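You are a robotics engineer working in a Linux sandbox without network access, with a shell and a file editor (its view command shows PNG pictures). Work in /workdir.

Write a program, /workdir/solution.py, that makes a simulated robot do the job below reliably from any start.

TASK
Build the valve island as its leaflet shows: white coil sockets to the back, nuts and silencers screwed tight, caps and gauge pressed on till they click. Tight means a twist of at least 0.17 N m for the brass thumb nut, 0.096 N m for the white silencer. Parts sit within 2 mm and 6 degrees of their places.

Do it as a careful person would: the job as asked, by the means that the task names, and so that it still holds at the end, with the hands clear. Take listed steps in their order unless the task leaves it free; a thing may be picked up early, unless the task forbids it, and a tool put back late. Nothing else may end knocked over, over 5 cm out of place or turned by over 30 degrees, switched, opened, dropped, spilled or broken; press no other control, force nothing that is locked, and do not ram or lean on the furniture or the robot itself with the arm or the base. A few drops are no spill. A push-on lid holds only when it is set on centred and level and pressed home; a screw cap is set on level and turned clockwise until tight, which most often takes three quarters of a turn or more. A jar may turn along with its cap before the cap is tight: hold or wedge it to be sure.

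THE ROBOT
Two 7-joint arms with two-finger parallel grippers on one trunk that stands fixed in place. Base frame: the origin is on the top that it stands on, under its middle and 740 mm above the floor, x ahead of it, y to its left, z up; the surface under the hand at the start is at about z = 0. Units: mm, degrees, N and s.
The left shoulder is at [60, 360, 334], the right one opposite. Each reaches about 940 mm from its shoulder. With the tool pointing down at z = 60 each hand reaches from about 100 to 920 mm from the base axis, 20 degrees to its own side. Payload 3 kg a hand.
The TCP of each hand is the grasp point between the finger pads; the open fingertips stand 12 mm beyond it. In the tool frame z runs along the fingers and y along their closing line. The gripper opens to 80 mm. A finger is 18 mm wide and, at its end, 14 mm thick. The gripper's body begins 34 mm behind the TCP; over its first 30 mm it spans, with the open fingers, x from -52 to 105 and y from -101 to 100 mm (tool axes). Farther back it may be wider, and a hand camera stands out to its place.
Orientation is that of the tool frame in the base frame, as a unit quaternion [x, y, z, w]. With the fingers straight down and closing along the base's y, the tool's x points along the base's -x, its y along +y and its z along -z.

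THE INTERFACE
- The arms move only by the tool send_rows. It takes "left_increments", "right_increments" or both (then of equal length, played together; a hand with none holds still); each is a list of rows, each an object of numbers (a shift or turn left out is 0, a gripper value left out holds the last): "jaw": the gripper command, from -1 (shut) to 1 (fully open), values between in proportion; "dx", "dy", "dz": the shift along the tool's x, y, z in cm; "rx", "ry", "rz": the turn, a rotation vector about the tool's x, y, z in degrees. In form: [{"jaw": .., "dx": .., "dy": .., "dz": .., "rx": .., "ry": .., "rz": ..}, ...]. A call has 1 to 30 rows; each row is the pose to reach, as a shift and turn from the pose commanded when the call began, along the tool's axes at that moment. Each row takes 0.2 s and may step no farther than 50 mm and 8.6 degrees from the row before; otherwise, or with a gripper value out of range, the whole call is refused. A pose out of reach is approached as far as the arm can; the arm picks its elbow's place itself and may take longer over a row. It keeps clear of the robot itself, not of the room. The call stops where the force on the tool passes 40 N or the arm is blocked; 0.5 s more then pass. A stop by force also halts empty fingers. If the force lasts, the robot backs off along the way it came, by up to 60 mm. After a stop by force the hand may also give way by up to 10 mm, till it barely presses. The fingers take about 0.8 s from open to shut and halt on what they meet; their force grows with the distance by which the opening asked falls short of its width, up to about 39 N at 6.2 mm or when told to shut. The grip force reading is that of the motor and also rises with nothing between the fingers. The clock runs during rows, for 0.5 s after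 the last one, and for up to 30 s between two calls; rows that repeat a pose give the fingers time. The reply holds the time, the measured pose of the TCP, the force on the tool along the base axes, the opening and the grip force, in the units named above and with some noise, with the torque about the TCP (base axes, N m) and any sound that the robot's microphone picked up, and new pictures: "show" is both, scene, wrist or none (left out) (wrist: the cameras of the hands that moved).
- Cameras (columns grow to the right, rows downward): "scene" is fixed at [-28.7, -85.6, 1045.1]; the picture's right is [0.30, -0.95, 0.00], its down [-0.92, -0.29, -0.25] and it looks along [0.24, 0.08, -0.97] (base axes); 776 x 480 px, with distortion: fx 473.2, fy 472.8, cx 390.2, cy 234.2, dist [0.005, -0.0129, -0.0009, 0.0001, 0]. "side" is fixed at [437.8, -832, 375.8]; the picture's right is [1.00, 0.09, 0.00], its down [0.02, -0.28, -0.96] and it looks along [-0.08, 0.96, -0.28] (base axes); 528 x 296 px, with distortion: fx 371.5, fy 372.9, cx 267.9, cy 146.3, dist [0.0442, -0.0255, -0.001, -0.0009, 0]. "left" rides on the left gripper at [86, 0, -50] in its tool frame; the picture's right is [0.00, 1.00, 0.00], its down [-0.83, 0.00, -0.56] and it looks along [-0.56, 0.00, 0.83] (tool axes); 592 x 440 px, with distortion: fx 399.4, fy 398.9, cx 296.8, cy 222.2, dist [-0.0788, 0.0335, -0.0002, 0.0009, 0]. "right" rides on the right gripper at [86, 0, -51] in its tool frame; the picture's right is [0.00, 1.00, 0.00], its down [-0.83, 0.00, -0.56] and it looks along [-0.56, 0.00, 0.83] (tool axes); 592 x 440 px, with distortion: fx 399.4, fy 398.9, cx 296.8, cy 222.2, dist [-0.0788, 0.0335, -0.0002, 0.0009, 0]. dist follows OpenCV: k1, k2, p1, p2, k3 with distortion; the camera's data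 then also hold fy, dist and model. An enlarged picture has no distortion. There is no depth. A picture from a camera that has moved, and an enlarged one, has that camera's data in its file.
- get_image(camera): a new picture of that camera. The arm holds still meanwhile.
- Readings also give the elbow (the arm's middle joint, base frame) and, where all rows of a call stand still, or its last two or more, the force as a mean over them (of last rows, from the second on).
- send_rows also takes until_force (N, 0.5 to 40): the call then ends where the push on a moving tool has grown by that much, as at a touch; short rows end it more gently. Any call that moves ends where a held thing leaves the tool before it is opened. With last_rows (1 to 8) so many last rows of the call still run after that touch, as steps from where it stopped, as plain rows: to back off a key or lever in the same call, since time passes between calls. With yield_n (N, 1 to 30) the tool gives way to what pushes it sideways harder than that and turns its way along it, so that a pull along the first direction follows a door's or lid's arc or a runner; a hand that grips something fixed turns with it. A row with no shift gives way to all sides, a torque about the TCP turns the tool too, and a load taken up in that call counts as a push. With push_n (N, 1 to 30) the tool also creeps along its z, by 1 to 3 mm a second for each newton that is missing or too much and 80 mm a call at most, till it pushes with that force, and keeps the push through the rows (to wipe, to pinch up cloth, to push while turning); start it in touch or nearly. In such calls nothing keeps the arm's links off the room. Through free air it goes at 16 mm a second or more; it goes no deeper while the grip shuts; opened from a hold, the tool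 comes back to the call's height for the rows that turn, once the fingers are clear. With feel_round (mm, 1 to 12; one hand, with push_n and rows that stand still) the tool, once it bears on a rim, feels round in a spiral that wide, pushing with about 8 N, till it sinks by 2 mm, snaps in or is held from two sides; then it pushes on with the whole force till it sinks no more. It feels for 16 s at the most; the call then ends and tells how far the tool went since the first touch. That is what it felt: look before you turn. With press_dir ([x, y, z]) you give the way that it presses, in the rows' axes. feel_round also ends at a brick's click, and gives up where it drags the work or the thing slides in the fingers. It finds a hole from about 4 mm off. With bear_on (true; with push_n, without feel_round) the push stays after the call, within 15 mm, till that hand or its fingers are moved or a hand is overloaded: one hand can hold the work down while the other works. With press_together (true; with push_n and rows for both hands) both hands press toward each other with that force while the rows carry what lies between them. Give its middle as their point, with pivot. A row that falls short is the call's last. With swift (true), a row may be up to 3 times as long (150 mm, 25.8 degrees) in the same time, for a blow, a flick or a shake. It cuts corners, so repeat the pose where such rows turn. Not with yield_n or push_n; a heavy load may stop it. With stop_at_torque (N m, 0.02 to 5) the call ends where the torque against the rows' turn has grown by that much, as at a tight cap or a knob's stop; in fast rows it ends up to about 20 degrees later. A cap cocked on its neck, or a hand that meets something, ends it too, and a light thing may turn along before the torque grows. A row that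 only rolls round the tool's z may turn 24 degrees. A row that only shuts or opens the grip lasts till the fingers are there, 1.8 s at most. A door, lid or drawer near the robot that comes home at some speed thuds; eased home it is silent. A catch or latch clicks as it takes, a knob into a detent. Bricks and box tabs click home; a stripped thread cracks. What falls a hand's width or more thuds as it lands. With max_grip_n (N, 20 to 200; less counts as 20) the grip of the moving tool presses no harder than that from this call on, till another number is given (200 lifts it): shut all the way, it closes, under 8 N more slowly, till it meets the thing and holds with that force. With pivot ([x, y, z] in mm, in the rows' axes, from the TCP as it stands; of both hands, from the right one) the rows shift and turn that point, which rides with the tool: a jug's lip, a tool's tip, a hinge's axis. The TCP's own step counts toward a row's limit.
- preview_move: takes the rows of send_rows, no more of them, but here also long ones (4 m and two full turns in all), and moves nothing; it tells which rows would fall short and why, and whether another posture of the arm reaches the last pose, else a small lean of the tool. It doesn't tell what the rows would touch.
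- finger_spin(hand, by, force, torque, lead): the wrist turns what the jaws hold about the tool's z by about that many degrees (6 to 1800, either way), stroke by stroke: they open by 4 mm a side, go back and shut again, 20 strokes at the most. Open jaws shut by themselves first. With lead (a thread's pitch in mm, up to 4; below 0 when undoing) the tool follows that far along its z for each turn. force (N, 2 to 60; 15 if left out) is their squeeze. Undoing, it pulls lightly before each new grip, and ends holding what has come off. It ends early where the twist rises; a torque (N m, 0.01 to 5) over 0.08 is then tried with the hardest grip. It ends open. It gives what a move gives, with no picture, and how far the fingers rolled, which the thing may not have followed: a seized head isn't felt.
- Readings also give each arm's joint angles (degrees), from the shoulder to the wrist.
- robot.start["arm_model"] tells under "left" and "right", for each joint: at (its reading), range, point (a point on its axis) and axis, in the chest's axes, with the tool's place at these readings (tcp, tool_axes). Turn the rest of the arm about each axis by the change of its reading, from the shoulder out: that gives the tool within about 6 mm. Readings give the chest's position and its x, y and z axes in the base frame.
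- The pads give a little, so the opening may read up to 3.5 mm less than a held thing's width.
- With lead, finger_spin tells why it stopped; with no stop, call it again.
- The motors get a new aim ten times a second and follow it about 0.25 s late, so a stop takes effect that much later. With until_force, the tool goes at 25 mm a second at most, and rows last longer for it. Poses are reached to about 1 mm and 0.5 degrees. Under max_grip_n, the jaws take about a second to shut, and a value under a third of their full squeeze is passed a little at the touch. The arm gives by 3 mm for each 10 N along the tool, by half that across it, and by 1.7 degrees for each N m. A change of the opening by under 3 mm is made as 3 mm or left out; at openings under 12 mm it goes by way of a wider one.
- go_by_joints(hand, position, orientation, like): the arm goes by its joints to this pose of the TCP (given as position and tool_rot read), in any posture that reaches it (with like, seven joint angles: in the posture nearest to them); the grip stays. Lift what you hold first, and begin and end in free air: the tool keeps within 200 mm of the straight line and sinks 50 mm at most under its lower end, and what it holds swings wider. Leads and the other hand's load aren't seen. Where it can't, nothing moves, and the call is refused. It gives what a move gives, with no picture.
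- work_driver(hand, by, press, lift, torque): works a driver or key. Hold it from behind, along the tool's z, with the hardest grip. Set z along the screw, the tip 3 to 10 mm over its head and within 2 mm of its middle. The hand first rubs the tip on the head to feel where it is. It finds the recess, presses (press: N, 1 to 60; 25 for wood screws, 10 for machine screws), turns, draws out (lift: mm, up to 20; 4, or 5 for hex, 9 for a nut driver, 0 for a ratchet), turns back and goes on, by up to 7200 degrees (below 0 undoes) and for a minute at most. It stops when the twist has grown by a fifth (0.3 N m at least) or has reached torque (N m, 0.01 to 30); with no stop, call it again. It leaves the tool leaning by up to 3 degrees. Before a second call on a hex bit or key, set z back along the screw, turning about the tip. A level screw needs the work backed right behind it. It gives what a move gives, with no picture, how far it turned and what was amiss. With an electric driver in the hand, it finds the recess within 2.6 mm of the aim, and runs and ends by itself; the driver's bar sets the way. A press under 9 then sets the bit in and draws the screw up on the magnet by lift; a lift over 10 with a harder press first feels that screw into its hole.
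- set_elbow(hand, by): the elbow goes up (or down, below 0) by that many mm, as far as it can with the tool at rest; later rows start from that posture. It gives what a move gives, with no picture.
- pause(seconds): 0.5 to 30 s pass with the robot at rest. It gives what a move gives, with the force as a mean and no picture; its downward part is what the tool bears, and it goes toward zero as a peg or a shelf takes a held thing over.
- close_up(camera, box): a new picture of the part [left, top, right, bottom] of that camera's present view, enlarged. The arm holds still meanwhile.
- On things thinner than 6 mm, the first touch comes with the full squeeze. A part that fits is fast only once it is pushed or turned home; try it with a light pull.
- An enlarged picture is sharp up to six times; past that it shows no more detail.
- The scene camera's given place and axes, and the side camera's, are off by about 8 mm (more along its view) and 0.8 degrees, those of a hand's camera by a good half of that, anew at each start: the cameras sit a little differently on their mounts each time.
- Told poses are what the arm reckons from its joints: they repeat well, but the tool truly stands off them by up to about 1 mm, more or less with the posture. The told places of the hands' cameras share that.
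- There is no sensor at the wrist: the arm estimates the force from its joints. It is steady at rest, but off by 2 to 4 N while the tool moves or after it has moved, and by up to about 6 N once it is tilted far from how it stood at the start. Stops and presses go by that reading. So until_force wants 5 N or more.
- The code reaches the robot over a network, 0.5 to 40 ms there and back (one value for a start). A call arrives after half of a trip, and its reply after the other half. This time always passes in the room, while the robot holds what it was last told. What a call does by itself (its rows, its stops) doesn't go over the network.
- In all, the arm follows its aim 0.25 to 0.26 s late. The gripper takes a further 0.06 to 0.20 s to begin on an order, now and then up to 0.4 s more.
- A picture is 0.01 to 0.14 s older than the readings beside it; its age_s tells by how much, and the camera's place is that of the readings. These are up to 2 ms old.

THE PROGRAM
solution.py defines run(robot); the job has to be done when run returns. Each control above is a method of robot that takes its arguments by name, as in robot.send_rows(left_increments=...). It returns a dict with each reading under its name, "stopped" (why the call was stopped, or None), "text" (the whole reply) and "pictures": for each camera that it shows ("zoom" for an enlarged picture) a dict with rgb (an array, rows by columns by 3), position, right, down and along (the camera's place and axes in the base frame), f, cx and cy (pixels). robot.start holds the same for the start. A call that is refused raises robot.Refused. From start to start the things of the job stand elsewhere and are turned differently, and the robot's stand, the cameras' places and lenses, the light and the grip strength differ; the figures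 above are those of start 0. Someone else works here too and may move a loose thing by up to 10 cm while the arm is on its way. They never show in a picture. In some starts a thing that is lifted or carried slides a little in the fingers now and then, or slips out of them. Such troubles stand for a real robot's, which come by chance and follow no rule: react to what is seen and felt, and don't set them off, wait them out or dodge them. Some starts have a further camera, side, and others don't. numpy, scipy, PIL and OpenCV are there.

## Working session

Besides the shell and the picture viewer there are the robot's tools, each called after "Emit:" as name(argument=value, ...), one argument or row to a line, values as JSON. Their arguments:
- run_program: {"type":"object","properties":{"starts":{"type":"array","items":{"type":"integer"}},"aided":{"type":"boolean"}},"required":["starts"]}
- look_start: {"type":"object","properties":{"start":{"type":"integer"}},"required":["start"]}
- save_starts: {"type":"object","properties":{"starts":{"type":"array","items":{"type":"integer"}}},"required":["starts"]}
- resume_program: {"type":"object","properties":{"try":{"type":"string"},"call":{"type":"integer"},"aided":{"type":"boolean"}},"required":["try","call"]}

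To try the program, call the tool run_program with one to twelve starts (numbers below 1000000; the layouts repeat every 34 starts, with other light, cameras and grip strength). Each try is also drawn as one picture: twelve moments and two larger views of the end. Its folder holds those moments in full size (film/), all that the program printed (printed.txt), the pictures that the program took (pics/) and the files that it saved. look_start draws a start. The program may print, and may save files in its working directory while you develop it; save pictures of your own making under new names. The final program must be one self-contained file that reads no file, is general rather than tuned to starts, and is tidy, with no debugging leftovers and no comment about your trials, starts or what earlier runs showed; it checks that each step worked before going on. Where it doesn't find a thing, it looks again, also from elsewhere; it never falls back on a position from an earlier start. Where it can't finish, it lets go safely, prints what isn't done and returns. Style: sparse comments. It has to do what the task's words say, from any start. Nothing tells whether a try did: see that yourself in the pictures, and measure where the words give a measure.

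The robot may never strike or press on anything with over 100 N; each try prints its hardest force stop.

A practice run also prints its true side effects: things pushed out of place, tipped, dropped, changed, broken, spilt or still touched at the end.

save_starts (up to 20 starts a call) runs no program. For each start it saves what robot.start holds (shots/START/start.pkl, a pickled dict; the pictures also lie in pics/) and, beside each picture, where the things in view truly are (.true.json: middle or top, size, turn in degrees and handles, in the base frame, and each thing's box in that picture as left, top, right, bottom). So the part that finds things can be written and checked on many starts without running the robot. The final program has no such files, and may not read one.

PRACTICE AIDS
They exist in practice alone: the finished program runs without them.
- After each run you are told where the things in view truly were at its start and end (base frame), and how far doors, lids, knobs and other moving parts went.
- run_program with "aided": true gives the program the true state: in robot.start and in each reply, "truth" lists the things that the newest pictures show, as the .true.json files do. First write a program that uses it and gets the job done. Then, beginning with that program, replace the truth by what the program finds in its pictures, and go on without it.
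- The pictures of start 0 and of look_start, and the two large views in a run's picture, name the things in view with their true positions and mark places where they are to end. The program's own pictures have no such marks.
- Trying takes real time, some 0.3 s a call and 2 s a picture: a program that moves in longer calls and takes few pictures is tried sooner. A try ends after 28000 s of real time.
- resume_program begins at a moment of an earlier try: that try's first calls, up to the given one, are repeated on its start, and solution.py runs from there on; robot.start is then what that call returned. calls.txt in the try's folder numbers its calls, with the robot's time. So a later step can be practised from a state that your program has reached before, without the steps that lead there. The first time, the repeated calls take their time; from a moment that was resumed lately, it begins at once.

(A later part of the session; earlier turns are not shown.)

```bash
cd /workdir; cat src/pa_plan.py
```

```text
# ---------------------------------------------------------------- ways to take a part and put it down

X, Y, Z = np.eye(3)
# Where the pads go: a point of the part, the closing line (None for any line across its axis), the width
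# there, and how far the fingertips pass the point. The first is the best.
VALVE_HOLDS = [((0, STEM_BACK, 48), None, 9, 10), ((0, 0, 18), Y, 52, 7), ((0, 0, 18), X, 22, 7)]
HOLDS = {
    "seal": [((0, 0, 2.5), Y, 52, 4.5), ((0, 0, 2.5), X, 22, 4.5)],
    "blue valve": VALVE_HOLDS,
    "red valve": VALVE_HOLDS,
    "green valve": VALVE_HOLDS,
    "block": [((0, 0, 21), Y, 52, 10), ((0, 0, 21), X, 22, 10)],
    "bar": [((x, 0, 4), Y, 16, 3) for x in (8, -8, 17, -17)],
    "nut": [((0, 0, 10), None, 24.5, 8)],
    "coil": [((0, 4.5, 18), Y, 33, 8), ((0, 0, 18), X, 22, 8)],
    "cap": [((0, 0, 8), None, 18, 6.5)],
    "silencer": [((0, 0, 24), None, 18, 8), ((0, 0, 28), None, 18, 5.5), ((0, 0, 12), Z, 40, 6)],
    "gauge": [((0, 0, 27), None, 40, 6)],
}
PITCHES = range(-50, 71, 10)
TOUCH, LEAN = 9.0, 18.0


class Berth:
    """A place on a base for a part. The part meets its pins or its hole at the height entry over that place,
    and may be let go up to drop too high; sweep is the turn that the wrist must be able to make there."""

    fastened = False

    def __init__(self, name, T, base, entry=0.0, drop=1.5, sweep=0.0):
        self.name, self.T, self.base, self.entry, self.drop, self.sweep = name, T, base, entry, drop, sweep
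        self.most_slant = 2.5 if sweep else 82

    def suits(self, part, T):
        """Whether the hand can bring the part here after taking it at T."""
        return tilt_of(self.T @ inv(part.T) @ T @ DOWN) <= self.most_slant

    def goals(self, held):
        """The poses that all count as this place, each with a cost, as far as the fingers close level there."""
        period, line = KINDS[self.name].period, (self.T @ inv(held))[:3, 1]
        if abs(line[2]) > 0.3:
            return []
        yaws = np.arange(0, 360, period)
        if period == ROUND:
            yaws = np.arange(0, 360, 15) + yaw_of(self.T) - line_yaw(line)
        return [(0.0, pose(self.T[:3, 3], (turn("z", yaw) @ self.T)[:3, :3])) for yaw in yaws]

    def has(self, part):
        """Whether the part stands in this place already, home or not."""
        off = part.T[:3, 3] - self.T[:3, 3]
        return np.hypot(*off[:2]) < 2.5 and -3 < off[2] < self.entry + 1 and tilt_of(part.T) < 6

    def settled(self, goal):
        return goal

    def seat(self, worker, hand, T, stance):
        """Brings the load down to where it is let go; T is the tool's pose with the load at home."""
        height = worker.peck(hand, T, self.entry, stance.lift or -0.5, TOUCH)
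        if height is not None and height > stance.lift + 2:
            worker.feel(hand, 10)
            height = (worker.rig.tool(hand) - T)[2, 3]
        return height is not None and height < max(self.entry - 4, stance.lift + 2)

    def fasten(self, worker, hand, part, T, stance):
        pass


class Rest:
    """A free spot where a part is to lie with its axis tilt degrees off the vertical, and toward heading if that
    is given. It may be let go a little short of that tilt, and then settles."""

    base, sweep, most_slant, fastened = None, 0.0, 82, False

    def __init__(self, name, spot, tilt, heading=None):
        self.name, self.spot, self.tilt, self.heading = name, spot, tilt, heading
        self.drop = 7 if tilt == 0 and name in ("seal", "bar") else 4

    def suits(self, part, T):
        return bool(self.pitches(inv(T) @ part.T))

    def pitches(self, held):
        """Pairs of a pitch of the tool and of how far the part is from its tilt with it, the nearest first."""
        pitches = np.arange(-55, 76, 5)
        upward = np.sin(np.radians(pitches)) * held[0, 2] - np.cos(np.radians(pitches)) * held[2, 2]
        off = abs(np.degrees(np.arccos(upward.clip(-1, 1))) - self.tilt)
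        return [(pitches[i], off[i]) for i in np.argsort(off + abs(pitches) / 100)[:9] if off[i] < LEAN]

    def lay(self, R):
        shape = SHAPES[self.name]
        return resting(shape, shift(*self.spot) @ pose(rot=R[:3, :3]) @ shift(*-shape.middle), self.spot[2])

    def goals(self, held):
        out = []
        for pitch, off in self.pitches(held):
            R = DOWN @ turn("y", pitch) @ held
            yaws = range(0, 360, 45) if self.heading is None else [self.heading - heading_of(R)]
            out += [(0.7 * off, self.lay(turn("z", yaw) @ R)) for yaw in yaws]
        return out

    def settled(self, goal):
        axis = np.cross(UP, goal[:3, 2])
        return self.lay(twist(np.r_[0, 0, 0, unit(axis) * (self.tilt - tilt_of(goal))]) @ goal)

    def has(self, part):
        return False


class Stance:
    """A pose of the tool at a part, with the opening that has most room there and the arm's postures."""

    def __init__(self, T, lift, opening, cost):
        self.T, self.lift, self.opening, self.cost = T, lift, opening, cost
        self.q = self.high = self.q_high = self.granted = None


class Plan:
    def __init__(self, hand, part, hold, pick, berth, goal, place, cost):
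        self.hand, self.part, self.hold, self.pick = hand, part, hold, pick
        self.berth, self.goal, self.place, self.cost = berth, goal, place, cost


class Planner:
    def __init__(self, room):
        self.room, self.failed, self.shifted = room, [], []
        self.memo, self.need, self.asks = {}, 0.9, True

    def grips(self, part):
        """Rows of cost, hold and tool pose, for all the ways to close the fingers level on the part."""
        out, axis = [], part.T[:3, 2]
        for rank, hold in enumerate(HOLDS[part.name]):
            point, line, _, depth = hold
            if line is None and abs(axis[2]) > 0.97:
                yaws = yaw_of(self.room.island if KINDS[part.name].period == ROUND else part.T) + np.arange(0, 360, 15)
            else:
                line = np.cross(axis, UP) if line is None else part.T[:3, :3] @ line
                yaws = line_yaw(line) + np.array([0, 180]) if abs(line[2]) < 0.3 else ()
            for yaw, pitch in itertools.product(yaws, PITCHES):
                T = shift(*apply(part.T, point)) @ turn("z", yaw) @ DOWN @ turn("y", pitch) @ shift(z=depth - 12)
                out.append((2.0 * rank + abs(pitch) / 5, hold, T))
        return sorted(out, key=lambda grip: grip[0])

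    def clearance(self, T, width, most):
        """A stance at T, or up to most above it, if the hand has room there."""
        room = self.room
        for lift in np.arange(0, most + 0.1, 1.0):
            at = shift(z=lift) @ T
            fingers, body, floor = room.hand_gaps(at, width + 5)
            short = self.need - min(fingers, floor, body - 3)
            if short <= 0:
                break
            if lift + short > most:
                return None
        else:
            return None
        sides = []
        for spare in (14, 9, 5):
            if room.hand_gaps(at, width + spare)[0] >= self.need:
                sides.append((min(room.hand_gaps(shift(z=3) @ at, width + spare)[0], spare / 2), width + spare))
        side, opening = max(sides)
        return Stance(at, lift, opening, 12 * np.exp(-side / 1.5) + 6 * np.exp(-body / 6) + 0.4 * lift)

    def stance(self, hand, T, width, most, load=None, sweep=0.0):
        """The same, if this arm also gets there from above with that load."""
        key = (T.round(1) + 0.0).tobytes(), width, most, sweep
        if key not in self.memo:
            self.memo[key] = self.clearance(T, width, most)
        if (hand, key) not in self.memo:
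            self.memo[hand, key] = self.memo[key] and self.posture(hand, copy.copy(self.memo[key]), load, sweep)
        return self.memo[hand, key]

    def posture(self, hand, stance, load, sweep):
        room, arm, T = self.room, self.room.rig.arms[hand], stance.T
        failures = [F for h, F in self.failed if h == hand and alike(F, T, 20, 25)]
        if sum(alike(F, T, 8, 6) for F in failures) > 1:
            return None
        for angle in np.linspace(0, sweep, int(sweep / 15) + 1)[1:]:
            fingers, body, _ = room.hand_gaps(T @ turn("z", angle), stance.opening)
            if min(fingers, body - 3) < self.need:
                return None
        q, cost = room.postures(hand, T)
        if sweep and len(q):
            ends = q + sweep * np.eye(7)[6] * np.sign(arm.axes[6] @ arm.tool[:3, 2])
            keep = (arm.slack(ends) > 8) & (room.arm_gaps(hand, ends) > 0)
            q, cost = q[keep], cost[keep]
        if not len(q):
            return None
        stance.q, stance.cost = q[0], stance.cost + cost[0] + 9 * len(failures)
        _, stance.high, stance.q_high = room.way_up(hand, q[0], T, bounds(stance.opening, load))
        return None if stance.q_high is None else stance

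    def granted(self, hand, stance):
        """Near the arms' bases the robot has the last word on what is in reach."""
        if stance.granted is None:
            near = self.room.base_gaps(hand, np.array([stance.q, stance.q_high])) < 25
            stance.granted = not self.asks or all(
                self.room.allows(hand, T) for T, ask in zip((stance.T, stance.high), near) if ask)
        return stance.granted

    def put(self, hand, held, width, berth, limit=np.inf):
        """The cheapest way under that limit to bring a part that is so held to the berth: cost, goal and stance."""
        best, load = (limit, None, None), (Thing(berth.name, None), held)
        for cost, goal in berth.goals(held):
            T = goal @ inv(held)
            slant = tilt_of(T @ DOWN)
            cost += slant / 8
            if slant <= berth.most_slant and cost + 1 < best[0]:
                stance = self.stance(hand, T, width, berth.drop, load, berth.sweep)
                if stance and cost + stance.cost < best[0] and self.granted(hand, stance):
                    best = (cost + stance.cost, goal, stance)
        return best

    def put_held(self, hand, held, width, berth):
        """The same for a part that is in the hand already, if need be with no room to spare."""
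        for self.need, self.asks in ((0.9, True), (-0.8, True), (-0.8, False)):
            self.memo = {}
            _, goal, stance = self.put(hand, held, width, berth)
            if stance:
                return goal, stance
        raise Trouble(f"no way to set the {berth.name} down")

    def plan(self, part, berth):
        """The cheapest way to take the part to the berth in one move, if there is any."""
        best, least = None, np.inf
        in_place = berth.fastened and berth.has(part)
        for base, hold, T in self.grips(part):
            if least < base + 4:
                break
            for hand in HANDS if berth.suits(part, T) else ():
                pick = self.stance(hand, T, hold[2], 5.0, None, berth.sweep * in_place)
                if pick and base + pick.cost < least and self.granted(hand, pick):
                    cost, goal, place = (0, part.T, pick) if in_place else \
                        self.put(hand, inv(pick.T) @ part.T, hold[2], berth, least - base - pick.cost)
                    if place and (cost := cost + base + pick.cost + np.abs(place.q - pick.q).max() / 60) < least:
                        best, least = Plan(hand, part, hold, pick, berth, goal, place, cost), cost
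        return best

    def free_spots(self, part):
        """Points of the bench with room all round, in easy reach, the best first."""
        room = self.room
        spots = np.array([(x, y, room.table) for x in range(200, 521, 20) for y in range(-420, 561, 20)], float)
        local = apply(inv(room.island), spots)
        spots = spots[(abs(local[:, 0]) < 380) & (local[:, 1] < 160)]
        flat = np.vstack([apply(t.T, t.shape.cloud)[:, :2] for t in room.others(part)])
        free = cKDTree(flat).query(spots[:, :2])[0] - part.shape.radius
        merit = np.minimum(free, 70) - np.linalg.norm((spots - (400, room.island[1, 3] / 2, 0)) * (2, 1, 0), axis=1) / 12
        out = []
        for i in np.argsort(-merit):
            if free[i] > 15 and all(np.linalg.norm(spots[i] - p) > 90 for p in out):
                out.append(spots[i])
        return out[:6]

    def stands(self, part, berth=None):
        """Where the part can be stood upright to be taken anew."""
        room, name = self.room, part.name
        stands = [Berth(name, T, None) for T in room.slots if name == "seal"]
        if name in IN_HOLDER:
            stands += [Berth(name, holder.T @ shift(x, 0, 15) @ IN_HOLDER[name], holder, 8 + 2 * (name == "gauge"), 2)
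                       for holder in room.named("holder") for x in (0, -60.3, 60.3)]
            if berth and berth.sweep:
                stands.append(Berth(name, shift(z=berth.loose) @ berth.T, berth.base, berth.entry - berth.loose, 0))
        stands = [stand for stand in stands if not stand.has(part) and not any(
            overlap(Thing(name, stand.T), t) for t in room.others(stand.base, part) if t.name in KINDS)]
        return stands if name in IN_HOLDER else stands + [Rest(name, spot, 0) for spot in self.free_spots(part)[:4]]

    def beds(self, part, tilt):
        """Where the part can be laid with that tilt, those with the most room along its axis first."""
        tree = cKDTree(np.vstack([apply(t.T, t.shape.cloud)[:, :2] for t in self.room.others(part)]))
        ranked = []
        for spot, heading in itertools.product(self.free_spots(part), range(0, 360, 30)):
            lane = apply(shift(*spot) @ turn("z", heading), np.linspace((-40, 0, 0), (120, 0, 0), 9))
            merit = min(tree.query(lane[:, :2])[0].min(), 50) + min(lane[2:, 0].min() - 300, 0) / 5
            ranked.append((merit + 6 * np.cos(np.radians(heading - 225)), Rest(part.name, spot, tilt, heading)))
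        return [rest for _, rest in sorted(ranked, key=lambda r: -r[0])[:30]]

    def upright(self, part, berth):
        """A move to the berth, or else to where the part stands ready for it."""
        if plan := self.plan(part, berth):
            return plan
        plans = filter(None, (self.plan(part, stand) for stand in self.stands(part, berth)))
        if part.name in IN_HOLDER:
            return min(plans, key=lambda plan: plan.cost, default=None)
        return next((plan for plan in plans if self.leads_on(plan, self.plan, berth)), None)

    def forget(self):
        self.memo, self.need = {}, 0.9

    def approach(self, part, berth):
        """The next move for a part that cannot go to the berth at once."""
        plan = self.upright(part, berth)
        if plan or tilt_of(part.T) < 20:
            return plan
        tilts = [90] if tilt_of(part.T) > 120 else []
        fallback = None
        for tilt in tilts + [round(tilt_of(part.T))]:
            for bed in self.beds(part, tilt):
                if plan := self.plan(part, bed):
                    if tilt > 120 or self.leads_on(plan, self.upright, berth):
                        return plan
                    if fallback is None and np.linalg.norm(bed.spot - part.centre) > 60:
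                        fallback = plan
        return fallback

    def leads_on(self, plan, way, berth):
        """Whether that way to the berth is open once the plan has been carried out."""
        room, memo, there = self.room, self.memo, Thing(plan.part.name, plan.berth.settled(plan.goal))
        room.replace([plan.part], [there])
        self.forget()
        try:
            return way(there, berth) is not None
        finally:
            room.replace([there], [plan.part])
            self.memo = memo

    def make_room(self, part, berth):
        """A move that takes a loose neighbour of the part or of the berth out of the way."""
        def distance(thing):
            return min(np.linalg.norm(thing.centre - part.centre), np.linalg.norm(thing.centre - berth.T[:3, 3]) + 40)

        loose = [t for t in self.room.others(part) if t.loose and t.name in HOLDS and t.name not in ("seal", "bar")]
        for thing in sorted((t for t in loose if distance(t) < 130 and t not in self.shifted), key=distance):
            rests = self.stands(thing) if tilt_of(thing.T) < 20 else self.beds(thing, round(tilt_of(thing.T)))[:4]
            for rest in rests:
                if (plan := self.plan(thing, rest)) and distance(Thing(thing.name, plan.goal)) > distance(thing) + 30:
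                    self.shifted.append(thing)
                    return plan
        return None

    def next_move(self, parts, berth):
        parts = sorted(parts, key=lambda t: tilt_of(t.T))
        for self.asks, ways in ((True, [self.approach]), (False, [self.approach, self.make_room])):
            self.forget()
            plans = [plan for part in parts if (plan := self.plan(part, berth))]
            if plans:
                return min(plans, key=lambda plan: plan.cost - 100 * berth.has(plan.part))
            for way, part in itertools.product(ways, parts):
                if not part.attached and (plan := way(part, berth)):
                    return plan
        return None
```

```bash
cd /workdir; cat src/pb_work.py
```

```text
# ---------------------------------------------------------------- handling the parts

PECKS = [(0, 0), (1.3, 0), (-1.3, 0), (0, 1.3), (0, -1.3), (2.6, 0), (-2.6, 0), (3.9, 0), (-3.9, 0)]


class Worker:
    def __init__(self, finder):
        self.finder, self.room, self.rig = finder, finder.room, finder.rig
        self.planner, self.hold, self.source = Planner(self.room), None, None

    def rise(self, hand, least=0.0):
        rig, T = self.rig, self.rig.tool(hand)
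        boxes = bounds(rig.opening(hand), self.room.loads[hand])
        if apply(T, boxes[:, BOX_CORNERS])[..., 2].min() < self.room.table + 125:
            start, high, _ = self.room.way_up(hand, rig.joints(hand), T, boxes, max(least, 3))
            rig.glide(hand, shift(z=3) @ T, start, high)

    def lower(self, hand, *goals, force=TOUCH, step=2.5):
        """Goes gently through the goals; gives how far above the last one the tool was stopped.
        As the force is only an estimate, a touch counts once it has come twice in the same place."""
        height = np.inf
        for _ in range(5):
            stopped = self.rig.glide(hand, *goals, step=step, until_force=force)["stopped"] or ""
            T = self.rig.tool(hand)
            before, height = height, (T - goals[-1])[2, 3]
            if "as was asked" not in stopped or before - height < 0.7 or height < 0.3:
                break
            goals = [goal for goal in goals if goal[2, 3] < T[2, 3]]
        return height

    def feel(self, hand, force):
        """Feels round for the way in, and pushes down with that force."""
        down = -self.rig.tool(hand)[2, :3]
        self.rig.call("send_rows", **{hand + "_increments": [{"dz": 0.0}] * 3}, push_n=force, feel_round=4,
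                      press_dir=down.tolist())

    def peck(self, hand, T, entry, depth, force):
        """Lowers the tool to depth over T, and a little aside as long as the load stays on the rim, at entry.
        Gives the height over T at which it has gone in, or None."""
        axes, heights = turn("z", line_yaw(T[:3, 1]))[:3, :3], []

        def dip(x, y):
            at = shift(*axes @ (x, y, 0)) @ T
            if heights:
                top = max(heights) + 3
                self.rig.glide(hand, shift(z=top - heights[-1]) @ self.rig.tool(hand), shift(z=top) @ at, step=4)
            heights.append(self.lower(hand, shift(z=depth) @ at, force=force, step=1.5) + depth)
            self.check_load(hand)

        for x, y in PECKS:
            dip(x, y)
            if heights[-1] < entry - 1.7 or heights[-1] < max(heights) - 2.5:
                return heights[-1]
            if min(heights) > entry + 5:
                return None
        dip(*PECKS[np.argmin(heights) if np.ptp(heights) > 1.5 else 0])
        return heights[-1] if heights[-1] < max(heights) - 2.5 else None

    def go_over(self, hand, stance, height=45.0):
        """Brings the tool to that height over the stance."""
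        above = shift(z=height) @ stance.T
        self.room.park(other(hand))
        try:
            self.room.travel(hand, stance.q_high, stance.high)
            self.check_load(hand)
            if not self.rig.can_glide(hand, above, stance.T):
                raise Trouble("the arm cannot go down there")
        except Trouble:
            self.check_load(hand)
            self.planner.failed += [(hand, stance.T)] * 2
            raise
        return above

    def grips_load(self, hand):
        return -4.5 < self.rig.opening(hand) - self.hold[2] < 2.5

    def check_load(self, hand):
        load = self.room.loads[hand]
        if load and self.rig.opening(hand) < 2.5:
            part, self.room.loads[hand] = load[0], None
            part.T = self.rig.tool(hand) @ load[1]
            self.finder.lost.append(part)
            raise Trouble(f"the {part.name} slipped out of the fingers")

    def grip(self, plan):
        rig, room, hand, part, stance = self.rig, self.room, plan.hand, plan.part, plan.pick
        self.hold, before = plan.hold, part.T
        rig.jaws(hand, stance.opening)
        rig.glide(hand, self.go_over(hand, stance) @ shift(z=-30))
        self.finder.confirm(rig.look(hand), part)
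        T = part.T @ inv(before) @ stance.T
        if KINDS[part.name].period == ROUND and abs(before[2, 2]) > 0.97:
            T = shift(*(part.T - before)[:3, 3]) @ stance.T
        self.planner.need = 0.0
        fresh = self.planner.clearance(T, plan.hold[2], 1.0)
        try:
            if fresh is None:
                raise Trouble(f"no room for the fingers at the {part.name}")
            if fresh.opening != stance.opening:
                rig.jaws(hand, fresh.opening)
            if self.lower(hand, shift(z=40) @ fresh.T, fresh.T) > 2:
                raise Trouble(f"the hand met something at the {part.name}")
            rig.jaws(hand, 0)
            if not self.grips_load(hand):
                rig.jaws(hand, max(fresh.opening, rig.opening(hand) + 6))
                raise Trouble(f"the {part.name} was not gripped")
        except Trouble:
            self.planner.failed.append((hand, T))
            raise
        held = inv(rig.tool(hand)) @ part.T
        held[1, 3] -= apply(held, plan.hold[0])[1]
        room.loads[hand], self.source = (part, held), copy.copy(stance)
        self.source.T, self.source.opening = rig.tool(hand), fresh.opening
        room.replace([part], [])

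    def aim(self, hand, berth, goal):
        """Looks at load and berth together; gives the tool's pose with the load at goal, and a stance for it
        unless the load has shifted too far in the fingers."""
        part, before = self.room.loads[hand]
        view = self.rig.look(hand)
        held, _ = self.finder.in_hand(view, part, before, self.hold)
        self.room.loads[hand] = (part, held)
        T = self.finder.drift(view, berth, [(part.shape, view.tool @ held)]) @ goal @ inv(held)
        for self.planner.need in (0.9, -0.8) if alike(inv(held), inv(before), 9, 12) else ():
            if stance := self.planner.clearance(goal @ inv(held), self.hold[2], berth.drop + 1):
                return T, stance
        return T, None

    def descend(self, hand, stance, height=0.0):
        """Brings the load to that height over the stance, the last part of the way by feel."""
        self.rig.glide(hand, self.go_over(hand, stance, max(45, height + 30)))
        self.lower(hand, shift(z=height) @ stance.T, step=5)
        self.check_load(hand)

    def unload(self, hand, T):
        """From now on the load counts as a thing that lies at T."""
        part = self.room.loads[hand][0]
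        part.T, self.room.loads[hand] = T, None
        self.room.replace([], [part])

    def withdraw(self, hand, opening):
        self.rig.jaws(hand, opening)
        above = shift(z=45) @ self.rig.tool(hand)
        self.rig.glide(hand, above, above @ shift(z=-30), step=12)

    def set_down(self, hand, stance, T):
        self.descend(hand, stance)
        self.unload(hand, T)
        self.withdraw(hand, stance.opening)

    def put_plan(self, hand, berth):
        self.rise(hand, 45)
        self.check_load(hand)
        return self.planner.put_held(hand, self.room.loads[hand][1], self.hold[2], berth)

    def insert(self, hand, berth):
        """Brings the load into the berth; gives its pose at home, the tool's pose with it there, and the stance."""
        for _ in range(3):
            goal, planned = self.put_plan(hand, berth)
            self.descend(hand, planned, berth.entry + 12 - planned.lift)
            T, stance = self.aim(hand, berth, goal)
            if stance:
                self.lower(hand, shift(z=berth.entry + 3) @ T)
                if berth.seat(self, hand, T, stance):
                    return goal, shift(*(self.rig.tool(hand) - T)[:2, 3]) @ T, stance
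                self.planner.failed.append((hand, T))
        raise Trouble(f"the {berth.name} does not go in")

    def verify(self, hand, part, berth):
        """Makes sure by eye that the part sits at home."""
        seen = self.finder.at_berth(self.rig.look(hand), part, berth)
        if seen.score < 0.25:
            self.rise(hand)
            if view := self.finder.close_look(part.centre):
                seen = self.finder.at_berth(view, part, berth)
            if seen.score < 0.25 and not part.attached:
                self.finder.lose(part)
                raise Trouble(f"the {part.name} did not stay in its place")
        off = untwist(inv(part.T) @ seen.T)
        off[2], off[5] = max(off[2], 0), off[5] * (KINDS[part.name].period != ROUND)
        if self.finder.convincing(seen) and (np.linalg.norm(off[:3]) > 1.9 or np.linalg.norm(off[3:]) > 5):
            part.doubts += 1
            if part.doubts < 3:
                part.T = shift(z=off[2]) @ part.T if part.attached else seen.T
                self.room.update()
                raise Trouble(f"the {part.name} is not home")
            print(f"The {part.name} may not be quite home.")
        return off, seen.score

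    def move(self, plan):
        hand, part, berth = plan.hand, plan.part, plan.berth
        self.grip(plan)
        if plan.place is plan.pick:
            goal, stance = pose(berth.T[:3, 3], part.T[:3, :3]), self.source
            T = shift(z=(goal - part.T)[2, 3]) @ stance.T
        elif berth.base is None:
            goal, stance = self.put_plan(hand, berth)
            self.set_down(hand, stance, berth.settled(goal))
            return
        else:
            goal, T, stance = self.insert(hand, berth)
        self.unload(hand, goal)
        part.steady = True
        try:
            berth.fasten(self, hand, part, T, stance)
        finally:
            self.withdraw(hand, stance.opening)
        self.verify(hand, part, berth)

    def put_back(self, hand):
        """Sets the load down where it was taken, or failing that on a free spot, or on whatever is under it."""
        part, held = self.room.loads[hand]
        rests = [None] if alike(self.source.T @ held, part.T, 3, 5) else []
        rests += [Rest(part.name, spot, round(tilt_of(part.T))) for spot in self.planner.free_spots(part)[:3]]
        for rest in rests:
            try:
                self.rise(hand, 45)
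                goal, stance = self.put_plan(hand, rest) if rest else (part.T, self.source)
                self.set_down(hand, stance, rest.settled(goal) if rest else goal)
            except Trouble as trouble:
                print(f"Putting the {part.name} down: {trouble}")
            if self.room.loads[hand] is None:
                return
        T = self.rig.tool(hand)
        self.lower(hand, shift(z=self.room.table - T[2, 3]) @ T, force=6)
        self.unload(hand, self.rig.tool(hand) @ held)
        self.finder.lose(part)
        self.withdraw(hand, self.hold[2] + 12)

    def clear_hands(self):
        for hand in HANDS:
            if self.room.loads[hand]:
                self.put_back(hand)
            self.rise(hand)

    def fit_part(self, berth):
        """Gets a part of the berth's kind home in it, in as many moves and tries as that takes."""
        for _ in range(14):
            try:
                self.clear_hands()
                self.finder.find_lost()
                parts = self.room.named(berth.name)
                parts = ([t for t in parts if t.attached and berth.has(t)] or [t for t in parts if t.loose]
                         or [self.finder.search(berth.name)])
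                if parts[0] is None:
                    print(f"No {berth.name} was found.")
                    return False
                plan = self.planner.next_move(parts, berth)
                if plan is None:
                    print(f"The hands cannot get at the {berth.name}.")
                    return False
                self.move(plan)
                if plan.berth is berth:
                    plan.part.fitted = True
                    return True
            except Trouble as trouble:
                print(f"{berth.name}: {trouble}")
        return False
```

```bash
cd /workdir; cat src/pc_job.py
```

```text
# ---------------------------------------------------------------- the job

class PressFit(Berth):
    fastened = True

    def seat(self, worker, hand, T, stance):
        worker.rig.sounds.clear()
        return worker.peck(hand, T, self.entry, -4, 6) is not None

    def fasten(self, worker, hand, part, T, stance):
        """Presses till it clicks: first in the grip, then with the shut fingers on its top."""
        rig = worker.rig

        def press(*forces):
            for force in (*forces, None):
                if any(word in sound for sound in rig.sounds for word in ("snap", "click")):
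                    rig.sounds.clear()
                    return True
                if force:
                    rig.glide(hand, shift(z=-20) @ rig.tool(hand), step=1.2, until_force=force)
            return False

        part.attached = press(22, 34, 34)
        if not part.attached:
            rig.jaws(hand, stance.opening)
            top = apply(self.T, part.shape.corners)[:, 2].max()
            above = pose((*self.T[:2, 3], top + 34), rig.tool(hand)[:3, :3])
            rig.glide(hand, pose((*T[:2, 3], top + 34), above[:3, :3]), above, step=10)
            rig.jaws(hand, 0)
            worker.lower(hand, shift(z=-24) @ above, force=6)
            part.attached = press(36)
            rig.glide(hand, above, step=10)
        if not part.attached:
            raise Trouble(f"the {self.name} did not click")


class Thread(Berth):
    """The part drops in as far as loose over its place before the thread takes. It is turned by stroke degrees
    at a time, in a grip of that squeeze."""

    fastened, pitch = True, 1.0

    def __init__(self, name, T, base, entry, loose, stroke, squeeze, torque):
        super().__init__(name, T, base, entry, 0.0, min(stroke, 90))
        self.loose, self.stroke, self.squeeze, self.torque = loose, stroke, squeeze, torque

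    def seat(self, worker, hand, T, stance):
        return worker.peck(hand, T, self.entry, 0, 6) is not None

    def spin(self, rig, hand, T, by):
        """Turns the part; gives how far, and whether the twist was reached."""
        start = rig.tool(hand)
        reply = rig.call("finger_spin", hand=hand, by=by, force=self.squeeze, torque=self.torque, lead=self.pitch)
        if reply["stopped"] and "twist" not in reply["stopped"]:
            raise Trouble(f"the {self.name} could not be turned ({reply['stopped']})")
        end = rig.tool(hand)
        rig.glide(hand, pose((*T[:2, 3], max(end[2, 3], T[2, 3])), (start if by <= self.sweep else end)[:3, :3]))
        return reply["fingers rolled"], bool(reply["stopped"])

    def fasten(self, worker, hand, part, T, stance):
        """Turns till the twist is there twice running."""
        part.attached, turned, was_tight = True, 0.0, False
        while turned < 360 * (self.loose / self.pitch + 3):
            rolled, tight = self.spin(worker.rig, hand, T, 60 if was_tight else self.stroke)
            if tight and was_tight:
                return
            turned, was_tight = turned + max(rolled, 30), tight
        raise Trouble(f"the {self.name} does not get tight")


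class FirstNut(Thread):
    """Stops just clear of the bar: tightened alone, the nut would tip the bar up over the nearest valve."""

    def fasten(self, worker, hand, part, T, stance):
        rig, bar = worker.rig, None

        def at(height, u=0.0):
            return pose(T[:3, 3] + height * UP + u * self.T[:3, 0], rig.tool(hand)[:3, :3])

        def touch(u):
            rig.glide(hand, at(32, u), step=12)
            height = worker.lower(hand, at(-6, u), force=6, step=1.5)
            rig.glide(hand, at(32, u), step=12)
            return height

        gap = 0.0 if part.attached else min((rig.tool(hand) - T)[2, 3], self.loose + 0.5) - 1.5
        part.attached = True
        for _ in range(5):
            by = 360 * (gap - 0.5) / self.pitch
            while by > 30:
                rolled, tight = self.spin(rig, hand, T, min(by, self.stroke))
                by = 0 if tight else by - max(rolled, 30)
            rig.jaws(hand, stance.opening)
            rig.glide(hand, at(32), step=12)
            rig.jaws(hand, 0)
            bar = touch(54) if bar is None else bar
            gap = touch(0) - bar - part.shape.corners[:, 2].max()
            if gap < 1.1:
                return
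            rig.jaws(hand, stance.opening)
            worker.lower(hand, at(gap), step=5)
        raise Trouble("the nut does not go down its stud")


def leaflet_steps(room):
    island, base = room.island, room.named("manifold")[0]

    def at(u, v, z):
        return island @ shift(u, v, z), base

    valves = dict(zip(("blue valve", "red valve", "block", "green valve"), STATIONS))
    stems = [u for name, u in valves.items() if name != "block"]
    steps = [Berth("seal", *at(u, 0, 0), entry=12, drop=7) for u in STATIONS]
    # The block has no stem to take it by, so it goes in while its neighbours' stems are not yet in the way.
    steps += [Berth(name, *at(valves[name], 0, 5), entry=7) for name in sorted(valves, key="block".__ne__)]
    steps += [Berth("bar", *at(0, STUDS[0][1], 37), entry=18.5, drop=3)]
    steps += [kind("nut", *at(*STUDS[side], 45), entry=10.5, loose=6.5, stroke=540, squeeze=40, torque=0.24)
              for kind, side in ((FirstNut, 0), (Thread, 1), (Thread, 0))]
    steps += [Berth("coil", *at(u, STEM_BACK, 37), entry=37, drop=3) for u in stems]
    steps += [PressFit("cap", *at(u, STEM_BACK, 65), entry=9, drop=0) for u in stems]
    steps += [Thread("silencer", *at(*port, 0), entry=8, loose=4, stroke=60, squeeze=25, torque=0.135)
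              for port in EXHAUSTS]
    return steps + [PressFit("gauge", *at(*GAUGE_PORT, -10), entry=10, drop=0)]


def run(robot):
    room = Room(Rig(robot))
    survey = Survey(room)
    worker, steps = Worker(Finder(survey)), None
    try:
        survey.explore()
        worker.finder.take_stock()
        steps = leaflet_steps(room)
        while steps and worker.fit_part(steps[0]):
            steps.pop(0)
    except Trouble as trouble:
        print(f"Stopped: {trouble}")
    try:
        worker.clear_hands()
        for hand in HANDS:
            room.park(hand)
    except Trouble as trouble:
        print(f"The hands could not be parked: {trouble}")
    if steps is None or steps:
        print("Not done:", "everything" if steps is None else ", ".join(step.name for step in steps))
```

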